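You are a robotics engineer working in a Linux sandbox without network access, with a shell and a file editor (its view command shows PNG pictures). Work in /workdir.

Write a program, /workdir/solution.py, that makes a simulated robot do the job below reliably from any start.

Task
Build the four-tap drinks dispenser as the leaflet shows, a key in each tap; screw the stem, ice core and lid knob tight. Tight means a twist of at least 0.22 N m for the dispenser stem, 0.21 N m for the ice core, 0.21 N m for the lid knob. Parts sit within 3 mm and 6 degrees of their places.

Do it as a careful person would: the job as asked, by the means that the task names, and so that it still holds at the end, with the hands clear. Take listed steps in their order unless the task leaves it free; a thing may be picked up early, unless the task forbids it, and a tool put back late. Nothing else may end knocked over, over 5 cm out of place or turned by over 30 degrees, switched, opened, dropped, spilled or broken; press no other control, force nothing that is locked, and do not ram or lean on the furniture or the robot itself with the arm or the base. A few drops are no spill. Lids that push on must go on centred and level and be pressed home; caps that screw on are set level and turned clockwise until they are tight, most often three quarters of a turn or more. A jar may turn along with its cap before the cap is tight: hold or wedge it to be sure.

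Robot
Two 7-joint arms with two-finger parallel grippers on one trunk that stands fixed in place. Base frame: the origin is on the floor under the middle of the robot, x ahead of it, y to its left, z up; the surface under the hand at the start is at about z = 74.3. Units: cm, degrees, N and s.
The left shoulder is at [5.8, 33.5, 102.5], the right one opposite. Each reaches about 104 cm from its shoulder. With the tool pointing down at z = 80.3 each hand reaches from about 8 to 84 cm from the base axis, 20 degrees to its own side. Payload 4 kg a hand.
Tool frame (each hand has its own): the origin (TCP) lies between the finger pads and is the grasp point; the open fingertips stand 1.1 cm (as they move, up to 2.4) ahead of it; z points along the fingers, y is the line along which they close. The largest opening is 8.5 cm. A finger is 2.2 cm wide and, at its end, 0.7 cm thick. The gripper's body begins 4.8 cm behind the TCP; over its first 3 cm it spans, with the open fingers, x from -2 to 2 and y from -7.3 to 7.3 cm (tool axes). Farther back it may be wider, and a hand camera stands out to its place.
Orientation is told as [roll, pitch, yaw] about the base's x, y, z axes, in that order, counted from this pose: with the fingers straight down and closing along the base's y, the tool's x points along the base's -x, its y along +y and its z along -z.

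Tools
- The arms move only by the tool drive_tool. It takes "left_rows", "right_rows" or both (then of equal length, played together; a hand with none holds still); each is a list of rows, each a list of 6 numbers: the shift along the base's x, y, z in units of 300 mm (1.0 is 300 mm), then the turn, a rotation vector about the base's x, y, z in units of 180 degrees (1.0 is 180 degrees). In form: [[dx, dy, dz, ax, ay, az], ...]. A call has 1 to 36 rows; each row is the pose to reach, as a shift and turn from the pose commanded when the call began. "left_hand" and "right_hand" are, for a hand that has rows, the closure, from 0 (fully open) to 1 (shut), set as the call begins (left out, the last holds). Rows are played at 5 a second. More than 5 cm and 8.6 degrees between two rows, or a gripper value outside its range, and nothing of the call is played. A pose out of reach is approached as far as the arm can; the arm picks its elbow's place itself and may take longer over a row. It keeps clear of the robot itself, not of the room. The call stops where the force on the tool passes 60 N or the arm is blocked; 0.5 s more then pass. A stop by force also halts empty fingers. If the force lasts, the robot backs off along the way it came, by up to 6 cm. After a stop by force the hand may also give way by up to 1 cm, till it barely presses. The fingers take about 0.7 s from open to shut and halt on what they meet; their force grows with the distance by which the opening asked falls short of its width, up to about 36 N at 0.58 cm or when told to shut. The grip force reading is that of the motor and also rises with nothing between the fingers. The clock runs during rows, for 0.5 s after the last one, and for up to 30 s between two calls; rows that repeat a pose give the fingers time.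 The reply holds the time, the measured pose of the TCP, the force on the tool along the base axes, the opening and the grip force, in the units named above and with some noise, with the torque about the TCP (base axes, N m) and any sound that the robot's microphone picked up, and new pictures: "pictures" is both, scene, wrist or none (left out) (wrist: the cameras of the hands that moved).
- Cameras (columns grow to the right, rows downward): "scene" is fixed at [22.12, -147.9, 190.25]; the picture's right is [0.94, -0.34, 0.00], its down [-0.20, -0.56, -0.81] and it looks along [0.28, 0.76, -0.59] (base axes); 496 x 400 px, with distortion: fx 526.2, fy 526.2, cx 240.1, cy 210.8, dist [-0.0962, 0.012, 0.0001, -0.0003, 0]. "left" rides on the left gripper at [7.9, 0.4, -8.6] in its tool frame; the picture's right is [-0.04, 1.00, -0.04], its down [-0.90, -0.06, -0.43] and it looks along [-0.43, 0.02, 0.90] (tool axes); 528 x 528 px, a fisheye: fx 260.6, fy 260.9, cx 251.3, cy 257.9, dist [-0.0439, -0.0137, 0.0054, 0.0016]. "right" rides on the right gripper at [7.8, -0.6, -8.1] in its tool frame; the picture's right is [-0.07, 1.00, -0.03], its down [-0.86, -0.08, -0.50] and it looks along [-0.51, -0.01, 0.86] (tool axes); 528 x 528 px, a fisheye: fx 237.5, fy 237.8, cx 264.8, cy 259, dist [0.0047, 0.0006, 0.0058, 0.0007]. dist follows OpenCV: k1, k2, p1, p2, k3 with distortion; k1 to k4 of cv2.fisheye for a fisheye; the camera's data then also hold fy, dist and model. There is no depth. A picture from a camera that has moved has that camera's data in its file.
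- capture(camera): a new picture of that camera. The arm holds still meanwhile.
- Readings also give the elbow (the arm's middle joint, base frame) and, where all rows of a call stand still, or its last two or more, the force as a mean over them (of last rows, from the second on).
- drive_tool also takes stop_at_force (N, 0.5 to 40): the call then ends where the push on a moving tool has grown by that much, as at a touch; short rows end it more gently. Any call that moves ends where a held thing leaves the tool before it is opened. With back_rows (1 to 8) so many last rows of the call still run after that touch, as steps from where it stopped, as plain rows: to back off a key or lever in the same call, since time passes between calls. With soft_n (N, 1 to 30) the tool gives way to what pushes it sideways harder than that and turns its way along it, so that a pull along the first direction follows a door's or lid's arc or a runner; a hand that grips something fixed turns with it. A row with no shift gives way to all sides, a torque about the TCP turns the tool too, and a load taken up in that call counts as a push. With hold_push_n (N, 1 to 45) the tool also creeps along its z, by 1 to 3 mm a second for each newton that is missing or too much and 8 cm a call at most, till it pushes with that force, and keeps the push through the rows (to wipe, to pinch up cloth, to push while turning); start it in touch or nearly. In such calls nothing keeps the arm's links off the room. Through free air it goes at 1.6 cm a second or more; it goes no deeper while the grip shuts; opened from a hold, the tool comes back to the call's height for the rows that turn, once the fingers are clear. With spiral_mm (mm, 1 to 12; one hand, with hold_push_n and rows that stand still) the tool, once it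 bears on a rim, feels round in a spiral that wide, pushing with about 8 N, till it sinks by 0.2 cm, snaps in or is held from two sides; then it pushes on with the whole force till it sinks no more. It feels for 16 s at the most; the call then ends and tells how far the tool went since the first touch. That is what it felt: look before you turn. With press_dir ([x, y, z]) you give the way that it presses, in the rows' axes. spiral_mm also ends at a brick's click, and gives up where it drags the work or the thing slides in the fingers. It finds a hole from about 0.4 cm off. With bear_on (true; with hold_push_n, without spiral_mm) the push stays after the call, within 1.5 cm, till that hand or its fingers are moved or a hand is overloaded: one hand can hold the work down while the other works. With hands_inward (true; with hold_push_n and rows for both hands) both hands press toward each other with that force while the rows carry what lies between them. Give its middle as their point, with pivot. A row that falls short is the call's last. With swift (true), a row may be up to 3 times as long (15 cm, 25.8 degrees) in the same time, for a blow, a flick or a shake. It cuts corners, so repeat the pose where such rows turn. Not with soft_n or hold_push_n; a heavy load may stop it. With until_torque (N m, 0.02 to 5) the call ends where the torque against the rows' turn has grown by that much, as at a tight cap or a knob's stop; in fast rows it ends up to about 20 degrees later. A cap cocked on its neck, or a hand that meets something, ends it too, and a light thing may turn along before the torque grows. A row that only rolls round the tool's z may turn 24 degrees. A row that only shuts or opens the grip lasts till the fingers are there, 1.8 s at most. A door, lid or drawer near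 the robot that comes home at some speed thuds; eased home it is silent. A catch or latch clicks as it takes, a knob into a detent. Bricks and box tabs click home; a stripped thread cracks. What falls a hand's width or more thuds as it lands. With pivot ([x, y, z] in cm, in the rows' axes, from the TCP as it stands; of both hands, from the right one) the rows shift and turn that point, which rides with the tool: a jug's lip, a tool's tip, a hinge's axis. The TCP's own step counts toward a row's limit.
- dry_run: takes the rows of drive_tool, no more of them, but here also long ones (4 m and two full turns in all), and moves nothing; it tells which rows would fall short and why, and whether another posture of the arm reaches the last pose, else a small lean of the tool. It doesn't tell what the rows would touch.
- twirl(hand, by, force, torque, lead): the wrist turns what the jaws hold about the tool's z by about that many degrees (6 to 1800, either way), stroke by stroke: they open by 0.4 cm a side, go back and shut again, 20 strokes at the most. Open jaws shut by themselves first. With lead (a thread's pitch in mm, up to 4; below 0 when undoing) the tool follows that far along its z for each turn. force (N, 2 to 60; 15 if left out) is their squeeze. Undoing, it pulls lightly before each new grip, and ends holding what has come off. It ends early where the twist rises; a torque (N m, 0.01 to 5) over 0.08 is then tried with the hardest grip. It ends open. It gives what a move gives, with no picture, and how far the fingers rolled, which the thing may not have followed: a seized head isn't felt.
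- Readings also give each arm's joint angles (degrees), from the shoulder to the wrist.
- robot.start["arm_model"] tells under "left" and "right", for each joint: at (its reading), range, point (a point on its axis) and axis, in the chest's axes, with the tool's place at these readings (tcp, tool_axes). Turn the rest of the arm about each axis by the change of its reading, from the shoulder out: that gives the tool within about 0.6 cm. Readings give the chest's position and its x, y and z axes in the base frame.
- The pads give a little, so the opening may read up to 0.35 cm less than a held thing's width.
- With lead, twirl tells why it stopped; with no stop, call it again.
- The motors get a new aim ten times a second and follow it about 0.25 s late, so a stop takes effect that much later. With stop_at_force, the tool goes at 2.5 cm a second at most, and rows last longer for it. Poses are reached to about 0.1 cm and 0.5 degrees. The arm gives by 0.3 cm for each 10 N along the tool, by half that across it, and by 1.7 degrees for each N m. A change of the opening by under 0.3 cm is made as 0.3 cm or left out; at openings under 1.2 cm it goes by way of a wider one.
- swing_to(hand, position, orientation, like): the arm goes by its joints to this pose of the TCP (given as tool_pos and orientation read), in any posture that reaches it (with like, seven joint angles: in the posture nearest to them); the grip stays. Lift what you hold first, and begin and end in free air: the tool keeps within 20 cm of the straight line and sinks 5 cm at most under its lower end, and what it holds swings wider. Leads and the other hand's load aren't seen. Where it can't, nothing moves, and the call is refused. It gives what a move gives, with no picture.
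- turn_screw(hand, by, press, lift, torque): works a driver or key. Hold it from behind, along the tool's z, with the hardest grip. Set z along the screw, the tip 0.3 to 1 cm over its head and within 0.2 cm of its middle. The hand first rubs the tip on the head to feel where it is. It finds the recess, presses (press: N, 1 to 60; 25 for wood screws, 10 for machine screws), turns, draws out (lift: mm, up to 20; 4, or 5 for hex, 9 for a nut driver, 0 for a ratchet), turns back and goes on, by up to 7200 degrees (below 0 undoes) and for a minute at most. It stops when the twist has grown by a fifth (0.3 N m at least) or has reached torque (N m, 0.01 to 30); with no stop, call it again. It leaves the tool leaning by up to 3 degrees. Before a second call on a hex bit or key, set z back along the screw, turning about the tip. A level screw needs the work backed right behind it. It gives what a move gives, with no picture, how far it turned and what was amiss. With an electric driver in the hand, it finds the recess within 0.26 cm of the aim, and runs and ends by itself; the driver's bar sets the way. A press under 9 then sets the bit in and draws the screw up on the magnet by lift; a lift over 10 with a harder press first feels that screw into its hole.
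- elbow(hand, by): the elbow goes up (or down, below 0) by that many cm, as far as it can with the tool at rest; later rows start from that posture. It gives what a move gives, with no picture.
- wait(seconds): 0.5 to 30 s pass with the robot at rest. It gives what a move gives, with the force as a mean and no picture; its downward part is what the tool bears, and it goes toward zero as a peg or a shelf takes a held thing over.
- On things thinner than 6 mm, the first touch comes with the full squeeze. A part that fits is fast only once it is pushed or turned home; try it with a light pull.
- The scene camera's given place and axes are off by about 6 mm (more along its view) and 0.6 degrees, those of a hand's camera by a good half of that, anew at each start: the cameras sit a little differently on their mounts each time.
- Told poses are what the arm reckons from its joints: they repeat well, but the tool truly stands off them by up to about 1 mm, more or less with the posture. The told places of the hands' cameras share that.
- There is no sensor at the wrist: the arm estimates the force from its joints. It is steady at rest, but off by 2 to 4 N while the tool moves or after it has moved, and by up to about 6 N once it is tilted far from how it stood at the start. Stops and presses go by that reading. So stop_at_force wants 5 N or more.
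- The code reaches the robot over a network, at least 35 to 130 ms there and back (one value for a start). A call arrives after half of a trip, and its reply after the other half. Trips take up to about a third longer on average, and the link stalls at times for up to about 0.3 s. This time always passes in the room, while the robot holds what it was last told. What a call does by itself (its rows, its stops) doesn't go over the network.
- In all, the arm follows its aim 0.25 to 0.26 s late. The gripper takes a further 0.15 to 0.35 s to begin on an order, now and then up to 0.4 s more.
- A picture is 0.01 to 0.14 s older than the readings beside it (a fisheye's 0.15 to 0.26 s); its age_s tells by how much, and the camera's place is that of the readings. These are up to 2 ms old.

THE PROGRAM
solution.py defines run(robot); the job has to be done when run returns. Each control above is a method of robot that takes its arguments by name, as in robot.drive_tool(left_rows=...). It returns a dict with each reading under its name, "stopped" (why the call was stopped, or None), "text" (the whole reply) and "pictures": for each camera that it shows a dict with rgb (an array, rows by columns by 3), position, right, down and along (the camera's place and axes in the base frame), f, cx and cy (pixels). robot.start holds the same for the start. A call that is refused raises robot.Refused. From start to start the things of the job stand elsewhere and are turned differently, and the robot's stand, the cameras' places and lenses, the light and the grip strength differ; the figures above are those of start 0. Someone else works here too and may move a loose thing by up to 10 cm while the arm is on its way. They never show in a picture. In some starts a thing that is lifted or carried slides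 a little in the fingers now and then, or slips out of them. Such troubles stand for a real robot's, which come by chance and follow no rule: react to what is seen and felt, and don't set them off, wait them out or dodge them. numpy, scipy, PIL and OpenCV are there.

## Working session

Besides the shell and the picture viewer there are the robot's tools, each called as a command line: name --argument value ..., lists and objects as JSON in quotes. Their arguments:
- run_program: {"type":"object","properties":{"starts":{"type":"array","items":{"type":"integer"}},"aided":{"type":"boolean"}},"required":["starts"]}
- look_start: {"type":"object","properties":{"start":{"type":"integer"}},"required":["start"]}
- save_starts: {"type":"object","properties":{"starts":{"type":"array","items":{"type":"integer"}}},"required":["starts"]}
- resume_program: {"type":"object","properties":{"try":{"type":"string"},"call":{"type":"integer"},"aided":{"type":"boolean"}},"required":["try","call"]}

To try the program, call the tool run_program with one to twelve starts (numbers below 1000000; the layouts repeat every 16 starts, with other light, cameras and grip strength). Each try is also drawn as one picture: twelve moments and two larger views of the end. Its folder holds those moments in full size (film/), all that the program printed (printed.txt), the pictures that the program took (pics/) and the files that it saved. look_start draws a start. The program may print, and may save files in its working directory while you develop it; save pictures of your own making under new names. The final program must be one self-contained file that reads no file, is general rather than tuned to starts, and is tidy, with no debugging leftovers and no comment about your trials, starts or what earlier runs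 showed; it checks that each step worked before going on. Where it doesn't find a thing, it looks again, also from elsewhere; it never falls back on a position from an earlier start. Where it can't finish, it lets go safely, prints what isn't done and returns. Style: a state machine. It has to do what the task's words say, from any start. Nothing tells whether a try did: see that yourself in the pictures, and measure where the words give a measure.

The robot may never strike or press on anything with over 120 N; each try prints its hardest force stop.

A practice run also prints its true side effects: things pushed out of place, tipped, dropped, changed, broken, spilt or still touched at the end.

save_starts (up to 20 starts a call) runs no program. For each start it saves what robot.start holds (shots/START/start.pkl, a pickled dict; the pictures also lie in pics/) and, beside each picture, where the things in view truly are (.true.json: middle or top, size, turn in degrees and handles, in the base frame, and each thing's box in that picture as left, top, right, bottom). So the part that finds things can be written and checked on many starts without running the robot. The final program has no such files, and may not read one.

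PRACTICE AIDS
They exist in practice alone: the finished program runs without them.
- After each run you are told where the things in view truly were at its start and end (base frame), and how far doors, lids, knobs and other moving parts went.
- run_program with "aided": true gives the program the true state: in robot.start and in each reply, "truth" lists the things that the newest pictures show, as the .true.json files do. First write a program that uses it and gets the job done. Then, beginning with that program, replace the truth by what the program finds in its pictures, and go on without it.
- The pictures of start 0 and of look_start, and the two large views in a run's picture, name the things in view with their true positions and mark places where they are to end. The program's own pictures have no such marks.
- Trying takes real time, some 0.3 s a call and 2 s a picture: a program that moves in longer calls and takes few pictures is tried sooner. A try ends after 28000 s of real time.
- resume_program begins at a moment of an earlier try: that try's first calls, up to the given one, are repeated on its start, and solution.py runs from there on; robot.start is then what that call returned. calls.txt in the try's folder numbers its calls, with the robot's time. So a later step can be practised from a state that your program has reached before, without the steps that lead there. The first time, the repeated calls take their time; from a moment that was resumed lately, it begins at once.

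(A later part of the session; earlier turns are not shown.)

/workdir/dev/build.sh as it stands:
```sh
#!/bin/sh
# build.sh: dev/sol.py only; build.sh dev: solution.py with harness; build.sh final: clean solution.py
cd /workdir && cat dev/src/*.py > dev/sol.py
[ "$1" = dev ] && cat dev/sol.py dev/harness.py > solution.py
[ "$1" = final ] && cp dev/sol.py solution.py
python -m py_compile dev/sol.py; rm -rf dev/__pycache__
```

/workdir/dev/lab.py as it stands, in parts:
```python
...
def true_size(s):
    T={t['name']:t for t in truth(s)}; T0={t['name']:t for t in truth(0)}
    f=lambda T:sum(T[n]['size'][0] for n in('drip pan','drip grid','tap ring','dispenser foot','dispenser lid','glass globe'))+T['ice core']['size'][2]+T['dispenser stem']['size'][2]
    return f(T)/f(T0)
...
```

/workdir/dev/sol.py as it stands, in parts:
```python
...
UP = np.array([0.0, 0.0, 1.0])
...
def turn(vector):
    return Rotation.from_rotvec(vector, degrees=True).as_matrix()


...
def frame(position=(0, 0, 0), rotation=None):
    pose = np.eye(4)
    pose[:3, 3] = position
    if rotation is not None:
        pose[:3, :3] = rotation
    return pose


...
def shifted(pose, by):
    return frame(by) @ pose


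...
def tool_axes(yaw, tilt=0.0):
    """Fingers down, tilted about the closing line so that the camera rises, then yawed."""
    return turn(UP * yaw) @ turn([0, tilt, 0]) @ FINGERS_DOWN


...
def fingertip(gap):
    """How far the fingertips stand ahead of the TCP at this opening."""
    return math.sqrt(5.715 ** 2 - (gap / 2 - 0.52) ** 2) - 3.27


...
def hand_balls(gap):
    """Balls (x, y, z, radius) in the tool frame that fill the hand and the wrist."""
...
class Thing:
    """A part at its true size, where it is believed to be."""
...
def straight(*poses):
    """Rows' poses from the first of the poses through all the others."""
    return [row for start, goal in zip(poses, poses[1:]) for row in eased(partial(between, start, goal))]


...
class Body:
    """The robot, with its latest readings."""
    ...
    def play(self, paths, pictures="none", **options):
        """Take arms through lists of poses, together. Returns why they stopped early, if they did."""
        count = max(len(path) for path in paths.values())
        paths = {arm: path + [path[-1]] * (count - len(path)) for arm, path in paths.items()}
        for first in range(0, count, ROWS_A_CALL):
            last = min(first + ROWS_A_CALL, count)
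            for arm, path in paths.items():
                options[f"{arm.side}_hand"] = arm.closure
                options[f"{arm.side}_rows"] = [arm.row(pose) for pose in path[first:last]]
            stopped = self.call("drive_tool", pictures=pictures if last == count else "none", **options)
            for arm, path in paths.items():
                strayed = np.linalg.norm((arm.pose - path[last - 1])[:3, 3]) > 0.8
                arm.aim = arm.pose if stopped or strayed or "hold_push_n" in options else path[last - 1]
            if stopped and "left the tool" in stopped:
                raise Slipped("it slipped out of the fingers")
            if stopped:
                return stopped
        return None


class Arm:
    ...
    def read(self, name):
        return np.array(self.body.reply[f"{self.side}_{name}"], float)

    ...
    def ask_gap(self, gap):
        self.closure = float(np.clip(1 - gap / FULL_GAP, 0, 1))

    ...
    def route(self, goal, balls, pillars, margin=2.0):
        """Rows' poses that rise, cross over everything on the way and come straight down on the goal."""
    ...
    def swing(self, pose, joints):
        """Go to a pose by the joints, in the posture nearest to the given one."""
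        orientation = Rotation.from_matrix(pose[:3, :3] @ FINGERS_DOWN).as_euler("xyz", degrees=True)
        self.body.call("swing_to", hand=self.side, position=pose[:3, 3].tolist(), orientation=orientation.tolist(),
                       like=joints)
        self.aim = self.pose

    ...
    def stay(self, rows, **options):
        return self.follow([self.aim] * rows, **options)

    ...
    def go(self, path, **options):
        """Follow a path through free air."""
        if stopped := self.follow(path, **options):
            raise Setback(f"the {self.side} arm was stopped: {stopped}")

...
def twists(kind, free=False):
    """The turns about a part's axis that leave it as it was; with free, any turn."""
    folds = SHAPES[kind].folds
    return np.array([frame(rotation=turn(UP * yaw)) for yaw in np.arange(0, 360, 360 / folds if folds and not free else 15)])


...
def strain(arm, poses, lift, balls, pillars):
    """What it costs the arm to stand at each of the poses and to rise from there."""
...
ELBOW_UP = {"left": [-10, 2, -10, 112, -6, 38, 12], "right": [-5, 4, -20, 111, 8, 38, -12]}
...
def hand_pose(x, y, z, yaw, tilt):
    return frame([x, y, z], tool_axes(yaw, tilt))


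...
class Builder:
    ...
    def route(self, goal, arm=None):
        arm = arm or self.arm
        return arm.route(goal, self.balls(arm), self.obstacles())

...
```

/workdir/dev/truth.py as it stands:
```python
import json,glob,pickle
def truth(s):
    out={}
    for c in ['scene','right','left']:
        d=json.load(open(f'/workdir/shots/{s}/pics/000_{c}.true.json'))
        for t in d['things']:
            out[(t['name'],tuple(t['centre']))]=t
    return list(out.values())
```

```bash
cd /workdir && cat > dev/x_pan.py <<'EOF'
def run(robot):
    np.set_printoptions(precision=2,suppress=True,linewidth=200)
    N={'dispenser foot':'foot','drip grid':'drip grid','tap ring':'tap ring','tap key':'key','glass globe':'globe','strainer ring':'strainer','dispenser lid':'lid','dispenser stem':'stem','ice core':'ice core','lid knob':'knob','key block':'key block'}
    body=Body(robot); log=open('log.txt','w',buffering=1)
    tr=robot.start['truth']
    pillars=np.vstack([Thing(N[t['name']],frame([*t['centre'][:2],t['foot_top_z'][0]],turn(UP*t['yaw'])),1.03).pillars() for t in tr if t['name'] in N])
    pan=[t for t in tr if t['name']=='drip pan'][0]
    arm,other=body.arms if pan['centre'][1]>0 else body.arms[::-1]
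    other.swing(hand_pose(44,50*other.outward,108,180,5),ELBOW_UP[other.side])
    arm.swing(hand_pose(55,25*arm.outward,102,180,10),ELBOW_UP[arm.side])
    def T():
        t=[t for t in robot.capture(camera=arm.side)['truth'] if t['name']=='drip pan'][0]; return np.array([*t['centre'][:2],t['foot_top_z'][0]]),t['centre'][2],t['size'][0]/16.8
    for tilt,across,cant in ((0,0,0),(0,0,12),(0,0,20),(20,0,0),(20,0,12),(20,.5,12),(38,0,0),(38,0,12),(38,.6,12),(38,.6,20),(38,1.1,12)):
      for yaw in (0,5):
        at,z0,size=T(); best=(1e9,)
        for side in (1,-1):
            grip=frame([0,side*8.15*size,.38*size+(1.1-across)*math.sin(math.radians(tilt))],turn([-side*cant,0,0])@tool_axes(0,tilt))@frame([across,0,-fingertip(.3)])
            Ps=frame(at,turn(UP*yaw))@twists('drip pan')@grip
            c=strain(arm,Ps,6,hand_balls(2.3),pillars)
            if c.min()<best[0]: best=(c.min(),Ps[c.argmin()])
        if best[0]>500: print(tilt,across,cant,'unreachable',file=log); continue
        P=best[1]
        arm.ask_gap(2.3); arm.go(arm.route(shifted(P,2.5*UP),hand_balls(2.3),pillars))
        at2=T()[0]
        if np.linalg.norm(at2-at)>1: print('moved',file=log); continue
        arm.go(straight(arm.aim,P)); arm.ask_gap(0); arm.stay(6); out=[tilt,across,cant,'gap',arm.gap,float(arm.read('ft_force')[2])]
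        try:
            U=shifted(P,2.5*UP); arm.go(straight(P,U)); out+=['up',arm.gap,round(T()[1]-z0-2.5,1)]
            arm.go(straight(U,shifted(U,[0,1,3]),U,shifted(U,[0,1,3]),U)+[U]*15); out+=['shake',arm.gap,round(T()[1]-z0-2.5,1)]
            arm.go(straight(U,P))
        except Setback as e: out+=[str(e)]
        print(*out,file=log)
        arm.ask_gap(2.3); arm.stay(3); arm.go(straight(arm.aim,shifted(arm.aim,3*UP)))
EOF
dev/build.sh; cat dev/sol.py dev/x_pan.py > solution.py; cd dev; python -c "
from lab import *
for s in range(16): print(s,[t['centre'][:2] for t in truth(s) if t['name']=='drip pan'],round(true_size(s),3))"
```

```text
0 [[75.3, -27.5]] 1.0
1 [[80.2, 8.4]] 1.041
2 [[83.8, -6.2]] 0.981
3 [[85.5, -1.6]] 0.972
4 [[87.4, 4.6]] 1.038
5 [[80.4, 3.4]] 1.009
6 [[84.1, -6.8]] 0.982
7 [[76.2, 5.4]] 0.998
8 [[89.7, 20.7]] 1.026
9 [[82.2, 2.7]] 1.038
10 [[81.0, 3.2]] 0.98
11 [[75.9, -31.0]] 0.986
12 [[82.7, -1.0]] 0.972
13 [[80.5, -10.5]] 1.048
14 [[90.3, -5.2]] 0.994
15 [[75.1, -7.9]] 0.971
```

run_program --starts '[0,15,1]' --aided true

```text
start 0: the program ran to its end; ended at 377 s after 264 calls; force stops 0; side effects: none; picture: runs/018_start0/film.png
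truly, at the start (base frame, cm): dispenser foot middle [71.3, -7.8, 77.0], turned -114.0 degrees; drip pan middle [75.3, -27.5, 75.1], turned -90.0 degrees; drip grid middle [73.2, 10.8, 75.4], turned -111.0 degrees; tap ring middle [68.2, 26.7, 76.1], turned -47.0 degrees; tap key middle [55.8, -26.0, 76.5], turned -32.0 degrees; tap key middle [56.0, -30.2, 76.5], turned -13.0 degrees; tap key middle [56.1, -34.5, 76.5], turned -8.0 degrees; tap key middle [56.2, -38.8, 76.5], turned -117.0 degrees; rubber seal middle [58.3, -7.2, 75.7], turned 108.0 degrees; glass globe middle [85.3, 32.3, 78.3], turned -62.0 degrees; strainer ring middle [67.7, -49.6, 75.1], turned -69.0 degrees; dispenser lid middle [80.6, -48.7, 76.2], turned -85.0 degrees; dispenser stem middle [55.2, 10.4, 80.1], turned -95.0 degrees; ice core middle [62.8, -38.5, 80.3], turned -95.0 degrees; lid knob middle [61.7, -29.6, 75.8], turned -93.0 degrees; key block middle [56.0, -32.4, 75.2], turned -88.0 degrees
truly, at the end (base frame, cm): dispenser foot middle [71.3, -7.8, 77.0], turned -114.0 degrees; drip pan middle [73.0, -27.7, 75.1], turned -69.0 degrees; drip grid middle [73.2, 10.8, 75.4], turned -111.0 degrees; tap ring middle [68.2, 26.7, 76.1], turned -47.0 degrees; tap key middle [55.8, -26.0, 76.5], turned -32.0 degrees; tap key middle [56.0, -30.2, 76.5], turned -13.0 degrees; tap key middle [56.1, -34.5, 76.5], turned -8.0 degrees; tap key middle [56.2, -38.8, 76.5], turned -117.0 degrees; rubber seal middle [58.3, -7.2, 75.7], turned 108.0 degrees; glass globe middle [85.3, 32.3, 78.3], turned -62.0 degrees; strainer ring middle [67.7, -49.6, 75.1], turned -69.0 degrees; dispenser lid middle [80.6, -48.7, 76.2], turned -85.0 degrees; dispenser stem middle [55.2, 10.4, 80.1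], turned -95.0 degrees; ice core middle [62.8, -38.5, 80.3], turned -95.0 degrees; lid knob middle [61.7, -29.6, 75.8], turned -93.0 degrees; key block middle [56.0, -32.4, 75.2], turned -88.0 degrees

start 15: the program ran to its end; ended at 372 s after 264 calls; force stops 0; side effects: none; picture: runs/018_start15/film.png
truly, at the start (base frame, cm): dispenser foot middle [64.4, -30.3, 76.7], turned -118.0 degrees; drip pan middle [75.1, -7.9, 74.8], turned -101.0 degrees; drip grid middle [67.4, -50.3, 75.2], turned -111.0 degrees; tap ring middle [66.3, 7.5, 75.8], turned -68.0 degrees; tap key middle [46.7, -39.5, 76.2], turned 32.0 degrees; tap key middle [45.9, -43.6, 76.2], turned -111.0 degrees; tap key middle [45.2, -47.7, 76.2], turned 3.0 degrees; tap key middle [44.5, -51.8, 76.2], turned -22.0 degrees; rubber seal middle [56.6, -14.7, 75.4], turned 68.0 degrees; glass globe middle [85.3, 9.9, 78.0], turned -73.0 degrees; strainer ring middle [49.8, -62.5, 74.8], turned -134.0 degrees; dispenser lid middle [64.2, -67.3, 75.9], turned -115.0 degrees; dispenser stem middle [56.6, -5.1, 79.7], turned -117.0 degrees; ice core middle [51.4, -53.3, 79.9], turned -110.0 degrees; lid knob middle [59.1, -41.0, 75.6], turned -83.0 degrees; seal rest middle [56.9, -14.7, 74.6], turned -120.0 degrees
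truly, at the end (base frame, cm): dispenser foot middle [64.4, -30.3, 76.7], turned -118.0 degrees; drip pan middle [72.2, -6.2, 74.8], turned -73.0 degrees; drip grid middle [67.4, -50.3, 75.2], turned -111.0 degrees; tap ring middle [66.1, 8.1, 75.8], turned -68.0 degrees; tap key middle [46.7, -39.5, 76.2], turned 32.0 degrees; tap key middle [45.9, -43.6, 76.2], turned -111.0 degrees; tap key middle [45.2, -47.7, 76.2], turned 3.0 degrees; tap key middle [44.5, -51.8, 76.2], turned -22.0 degrees; rubber seal middle [56.6, -14.7, 75.4], turned 68.0 degrees; glass globe middle [85.3, 9.9, 78.0], turned -73.0 degrees; strainer ring middle [49.8, -62.5, 74.8], turned -134.0 degrees; dispenser lid middle [64.2, -67.3, 75.9], turned -115.0 degrees; dispenser stem middle [56.6, -5.1, 79.7], turned -117.0 degrees; ice core middle [51.4, -53.3, 79.9], turned -110.0 degrees; lid knob middle [59.1, -41.0, 75.6], turned -83.0 degrees; seal rest middle [56.9, -14.7, 74.6], turned -120.0 degrees

start 1: the program ran to its end; ended at 394 s after 262 calls; force stops 0; side effects: none; picture: runs/018_start1/film.png
truly, at the start (base frame, cm): dispenser foot middle [67.6, -15.4, 77.2], turned -114.0 degrees; drip pan middle [80.2, 8.4, 75.1], turned -107.0 degrees; drip grid middle [77.3, -29.6, 75.5], turned -92.0 degrees; tap ring middle [63.2, 21.5, 76.2], turned -39.0 degrees; tap key middle [55.8, -26.4, 76.6], turned -33.0 degrees; tap key middle [56.5, -30.8, 76.6], turned -75.0 degrees; tap key middle [57.3, -35.2, 76.6], turned -147.0 degrees; tap key middle [58.1, -39.6, 76.6], turned 35.0 degrees; rubber seal middle [53.6, -0.9, 75.7], turned -86.0 degrees; glass globe middle [88.5, 25.6, 78.6], turned -67.0 degrees; strainer ring middle [60.9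, -54.1, 75.1], turned -74.0 degrees; dispenser lid middle [77.5, -51.6, 76.3], turned -92.0 degrees; dispenser stem middle [64.3, 4.9, 80.3], turned -93.0 degrees; ice core middle [67.2, -41.3, 80.5], turned -65.0 degrees; lid knob middle [63.6, -29.5, 75.9], turned -88.0 degrees; key block middle [56.9, -33.0, 75.2], turned -80.0 degrees
truly, at the end (base frame, cm): dispenser foot middle [67.6, -15.4, 77.2], turned -114.0 degrees; drip pan middle [79.2, 9.8, 75.1], turned -100.0 degrees; drip grid middle [77.3, -29.6, 75.5], turned -92.0 degrees; tap ring middle [69.0, 29.1, 76.2], turned -39.0 degrees; tap key middle [55.8, -26.4, 76.6], turned -33.0 degrees; tap key middle [56.5, -30.8, 76.6], turned -75.0 degrees; tap key middle [57.3, -35.2, 76.6], turned -147.0 degrees; tap key middle [58.1, -39.6, 76.6], turned 35.0 degrees; rubber seal middle [53.6, -0.9, 75.7], turned -86.0 degrees; glass globe middle [88.5, 25.6, 78.6], turned -67.0 degrees; strainer ring middle [60.9, -54.1, 75.1], turned -74.0 degrees; dispenser lid middle [77.5, -51.6, 76.3], turned -92.0 degrees; dispenser stem middle [64.3, 4.9, 80.3], turned -93.0 degrees; ice core middle [67.2, -41.3, 80.5], turned -65.0 degrees; lid knob middle [63.6, -29.5, 75.9], turned -88.0 degrees; seal rest middle [54.1, -0.7, 74.9], turned -91.0 degrees
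```

```bash
cd /workdir && paste runs/018_start{0,15,1}/log.txt | sed 's/it slipped out of the fingers/SLIP/g'
```

```text
0 0 0 gap 0.48 -1.4 up 0.48 0.0 shake 0.48 -0.1	0 0 0 gap 0.24 0.9 up 0.24 -0.1 shake 0.24 -0.2	0 0 0 gap 0.48 1.8 up 0.48 -0.2 shake 0.48 -0.1
0 0 0 gap 0.45 -0.8 up 0.45 -0.2 shake 0.45 -0.3	0 0 0 gap 0.32 0.9 up 0.32 -0.1 shake 0.32 -0.2	0 0 0 gap 0.28 0.4 up 0.28 -0.1 shake 0.28 -0.2
0 0 12 gap 0.27 -1.0 up 0.27 1.5 shake 0.27 1.4	0 0 12 gap 0.48 2.8 up 0.48 1.5 shake 0.48 1.4	0 0 12 gap 0.36 1.8 up 0.36 1.5 shake 0.36 1.5
0 0 12 gap 0.33 -0.4 up 0.33 1.4 shake 0.33 1.5	0 0 12 gap 0.48 2.8 up 0.48 1.5 shake 0.48 1.5	0 0 12 gap 0.28 0.6 up 0.28 1.6 shake 0.28 1.5
0 0 20 gap 0.33 1.0 up 0.33 2.5 shake 0.33 2.5	0 0 20 gap 0.48 4.1 up 0.48 2.4 shake 0.48 2.3	0 0 20 gap 0.36 1.0 up 0.36 2.7 shake 0.36 2.6
0 0 20 gap 0.27 1.7 up 0.27 2.5 shake 0.27 2.5	0 0 20 gap 0.48 5.6 up 0.48 2.4 shake 0.48 2.4	0 0 20 gap 0.48 3.7 up 0.48 2.6 shake 0.52 2.6
20 0 0 gap 0.27 0.0 up 0.27 -0.3 shake 0.27 -0.3	20 0 0 gap 0.24 0.6 up 0.28 -0.1 shake 0.28 -0.2	20 0 0 gap 0.4 0.7 up 0.44 -0.9 shake 0.44 -0.9
20 0 0 gap 0.33 0.2 up 0.33 -0.4 shake 0.33 -0.5	20 0 0 gap 0.48 0.6 up 0.48 0.1 shake 0.48 0.1	20 0 0 gap 0.52 0.5 up 0.52 0.0 shake 0.52 0.0
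20 0 12 gap 0.36 2.2 up 0.36 1.9 shake 0.36 1.8	20 0 12 gap 0.28 0.6 up 0.28 1.5 SLIP	20 0 12 gap 0.44 2.9 up 0.44 1.9 shake 0.32 1.7
20 0 12 gap 0.27 0.3 up 0.27 1.3 shake 0.27 1.3	20 0 12 gap 0.28 1.3 up 0.28 1.5 shake 0.28 1.4	20 0 12 gap 0.44 1.5 up 0.44 2.0 shake 0.44 2.0
20 0.5 12 gap 0.27 -0.8 up 0.27 1.4 shake 0.27 1.3	20 0.5 12 gap 0.28 0.3 up 0.28 1.6 shake 0.28 1.6	20 0.5 12 gap 0.6 0.9 up 0.6 0.0 shake 0.48 -0.7
20 0.5 12 gap 0.45 1.0 up 0.45 1.9 shake 0.45 1.9	20 0.5 12 gap 0.48 0.8 up 0.48 0.3 shake 0.48 0.4	20 0.5 12 gap 0.4 0.2 up 0.4 2.0 shake 0.4 2.0
38 0 0 gap 0.36 0.1 up 0.36 -0.5 shake 0.36 -0.6	38 0 0 gap 0.28 0.3 up 0.28 -0.1 shake 0.28 -0.1	38 0 0 gap 0.44 2.4 up 0.44 -0.1 shake 0.44 -0.1
38 0 0 gap 0.45 1.3 up 0.45 0.0 shake 0.45 0.0	38 0 0 gap 0.28 2.2 up 0.28 -0.3 shake 0.28 -0.4	38 0 0 gap 0.4 0.5 up 0.4 -0.8 shake 0.4 -0.9
38 0 12 gap 0.27 -1.5 up 0.27 1.5 shake 0.27 1.4	38 0 12 gap 0.44 0.8 up 0.44 2.1 shake 0.44 2.0	38 0 12 gap 0.36 1.4 up 0.36 1.7 shake 0.36 1.8
38 0 12 gap 0.27 1.5 up 0.27 1.4 shake 0.27 1.4	38 0 12 gap 0.4 1.7 up 0.4 2.0 shake 0.4 1.9	38 0 12 gap 0.28 0.9 up 0.28 1.5 shake 0.28 1.5
38 0.6 12 gap 0.33 0.9 up 0.33 1.7 shake 0.33 1.6	38 0.6 12 gap 0.44 2.5 up 0.44 2.1 shake 0.44 2.0	38 0.6 12 gap 0.36 2.2 up 0.36 1.7 shake 0.36 1.7
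38 0.6 12 gap 0.27 -0.1 up 0.27 1.4 shake 0.27 1.4	38 0.6 12 gap 0.4 2.0 up 0.4 1.9 shake 0.4 1.9	38 0.6 12 gap 0.28 3.3 up 0.28 1.5 shake 0.28 1.5
38 0.6 20 gap 0.36 1.3 up 0.36 1.8 SLIP	38 0.6 20 gap 0.28 0.2 up 0.28 2.6 shake 0.28 2.6	38 0.6 20 gap 0.32 3.0 up 0.32 2.9 shake 0.32 2.8
38 0.6 20 gap 0.27 -0.9 up 0.27 2.5 shake 0.27 2.5	38 0.6 20 gap 0.28 0.8 up 0.28 2.6 shake 0.28 2.5	38 0.6 20 gap 0.44 2.5 up 0.44 3.0 shake 0.44 2.9
38 1.1 12 gap 0.27 0.2 up 0.27 0.9 shake 0.27 0.9	38 1.1 12 gap 0.44 -0.2 up 0.44 2.1 shake 0.44 2.0	38 1.1 12 gap 0.28 1.7 SLIP
38 1.1 12 gap 0.36 1.0 up 0.36 1.0 shake 0.36 1.0	38 1.1 12 gap 0.32 0.3 up 0.32 1.7 shake 0.32 1.7	38 1.1 12 gap 0.4 0.8 up 0.4 0.9 shake 0.4 0.9
```

```bash
cd /workdir && grep -l twirl runs/*/calls.txt; grep -h twirl runs/0{05,06,07,08,09,10,11}_start0/calls.txt | cut -c1-200 | sort -u | head -20; grep -h -i -E "rolled|twirl" runs/0*/printed.txt runs/0*/log.txt 2>/dev/null | cut -c1-420 | head -12
```

```text
runs/009_start0/calls.txt
runs/010_start0/calls.txt
runs/011_start0/calls.txt
110 182.2 s twirl
112 224.1 s twirl
248 523.4 s twirl
   >> ['fingers rolled: 360.0', 'strokes: 4']
twirl r t 182.2 [69.26, -21.79, 86.06] [-0.2, 0.1, 118.0] F [-0.85, -0.85, -0.96] T [0.25, 0.06, 0.03] gap 5.07 0.0 q [ 13  54   8  54  -7  72 -68] 
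   >> ['fingers rolled: 307.0', 'strokes: 5', 'stopped: the twist at the wrist rose to the torque asked for']
twirl r t 224.1 [69.26, -21.84, 86.03] [-0.2, 0.5, -133.8] F [-0.21, 1.45, 0.63] T [-0.13, 0.09, -0.03] gap 5.07 0.1 q [  4  55 -13  54  11  72  31] the twist at the wrist rose to the torque asked for
{'stopped': 'the twist at the wrist rose to the torque asked for', 'time_s': 224.1, 'fingers rolled': 307.0, 'strokes': 5, 'pictures': {}}
   >> ['fingers rolled: 633.0', 'strokes: 6', 'stopped: the twist at the wrist rose to the torque asked for']
   twirl ice core [69.3, -21.8, 94.4] 77.0 tilt 0 [88.5, 100.4]
```

```bash
cd /workdir && cat dev/exp.py | head -60; tail -30 runs/011_start0/log.txt 2>/dev/null| cut -c1-250 || tail -30 runs/011_start0/printed.txt | cut -c1-250
```

```text
def T(b,name,near=None):
    l=[t for t in (b.r.capture(camera='scene')['truth']) if t['name']==name]
    if near is not None: l.sort(key=lambda t:np.hypot(*(np.array(t['centre'][:2])-near)))
    if not l: print('  TRUE',name,'unseen'); return None
    t=l[0]; print('  TRUE',name,t['centre'],t['yaw'],'tilt',t['tilt'],t['foot_top_z']); return np.array(t['centre'])
def tipz(gap): return 2.4-1.3*(gap/8.5)**2.6
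def cl(gap): return float(np.clip(1-gap/8.5,0,1))
def extra(r):
    known=('left_','right_','chest','time_s','right joints','left joints')
    print('   >>',[l for l in r['text'].split('\n') if not l.startswith(known)])
def brief(s,h,tag=''):
    l=s.last
    print(tag,h[0],'t',l['time_s'],l[h+'_tool_pos'],l[h+'_orientation'],'F',l.get(h+'_mean force',l[h+'_ft_force']),'T',l[h+'_ft_torque'],'gap',l[h+'_finger_gap'],l[h+'_grasp_force'],'q',np.round(l[h+'_joint angles']).astype(int),l['stopped'] or '')
Bot.show=brief
def turn(b,h,P,y0,y1,tilt):
    n=math.ceil(abs(y1-y0)/120) or 1; P0=b.P[h].copy()
    for i in range(1,n+1): b.move(h,P0+(np.array(P)-P0)*i/n,ori(y0+(y1-y0)*i/n,tilt if i==n else 0))
Z=np.array([0,0,1.])
def spin(b,h,deg,per=20,dz=0,hold=0,**kw):
    n=math.ceil(abs(deg)/per); ax=b.R[h][:,2]
    rows=[list(map(float,np.r_[ax*dz*i/n/30,ax*deg*i/n/180])) for i in range(1,n+1)]
    b.last=b.r.drive_tool(**{h+'_rows':rows+[rows[-1]]*hold},**kw); b.sync(h); return b.last
def still(b,h,n=3,**kw):
    b.last=b.r.drive_tool(**{h+'_rows':[[0.]*6]*n},**kw); b.sync(h); return b.last
def yaws(b,*names):
    tr=b.r.capture(camera='scene')['truth']
    return [(t['name'][-4:],t['yaw'],t['foot_top_z'][0]) for t in tr if t['name'].split()[-1] in names]
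def TT(b,name,near=None,tag=None):
    l=[t for t in b.last['truth'] if t['name']==name]
    if near is not None: l.sort(key=lambda t:np.linalg.norm(np.array(t['centre'])-near))
    if not l: print('unseen',name); return None
    t=l[0]
    if tag: print('  ',tag,name,t['centre'],t['yaw'],'tilt',t['tilt'],t['foot_top_z'])
    return t
def pp(b,h,name,off,R,R2,goal,zc,zend,pre,grip=1,near=None,F=6,push=0):
    for k in range(3):
        b.last=b.r.capture(camera='scene') if 'truth' not in b.last else b.last
        c=np.array(TT(b,name,near)['centre']); P=np.array([c[0],c[1],74.3])+off-R[:,2]*1.8
        if k: b.move(h,grip=cl(pre),hold=4)
        b.move(h,[*b.P[h][:2],max(zc,b.P[h][2])]); b.move(h,[*P[:2],zc],R,grip=0); b.move(h,P+5*Z,hold=3); b.snap(h,name+' pre')
        c=np.array(TT(b,name,near)['centre']); P=np.array([c[0],c[1],74.3])+off-R[:,2]*1.8
        b.move(h,P+5*Z,grip=cl(pre),hold=3); b.move(h,P,step=2,hold=3)
        b.move(h,grip=grip,hold=5); print(name,'gap',b.last[h+'_finger_gap'],b.last[h+'_grasp_force'])
        if b.move(h,[*P[:2],zc],step=1.5,hold=3)['stopped']: continue
        b.snap(h,name+' held'); t=TT(b,name,b.P[h],'held'); c=np.array(t['centre']); break
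    else: raise SystemExit
    Q=np.array([*goal,0])-R2@R.T@(c-b.P[h]); Q[2]=zc
    if b.move(h,Q,R2,step=3,hold=3)['stopped']: raise SystemExit
    t=TT(b,name,b.P[h]); c=np.array(t['centre']); b.move(h,b.P[h]+[*(goal-c[:2]),0],hold=3); b.snap(h,name+' over')
    dz=t['foot_top_z'][0]-74.3-zend
    b.move(h,b.P[h]-dz*Z,step=.4,stop_at_force=F); TT(b,name,b.P[h],'down')
    if push: r=still(b,h,12,hold_push_n=push); extra(r); TT(b,name,b.P[h],'pushed')
    b.snap(h,name+' down')
    b.move(h,grip=cl(pre),hold=5); extra(b.last); b.sync(h); b.move(h,[*b.P[h][:2],zc],hold=3); b.snap(h,name+' after'); TT(b,name,b.P[h],'after')
def quiet(s,h,tag=''):
    l=s.last; print(tag,h[0],l[h+'_tool_pos'],'F',l.get(h+'_mean force',l[h+'_ft_force']),(l['stopped'] or '')[28:60])
```

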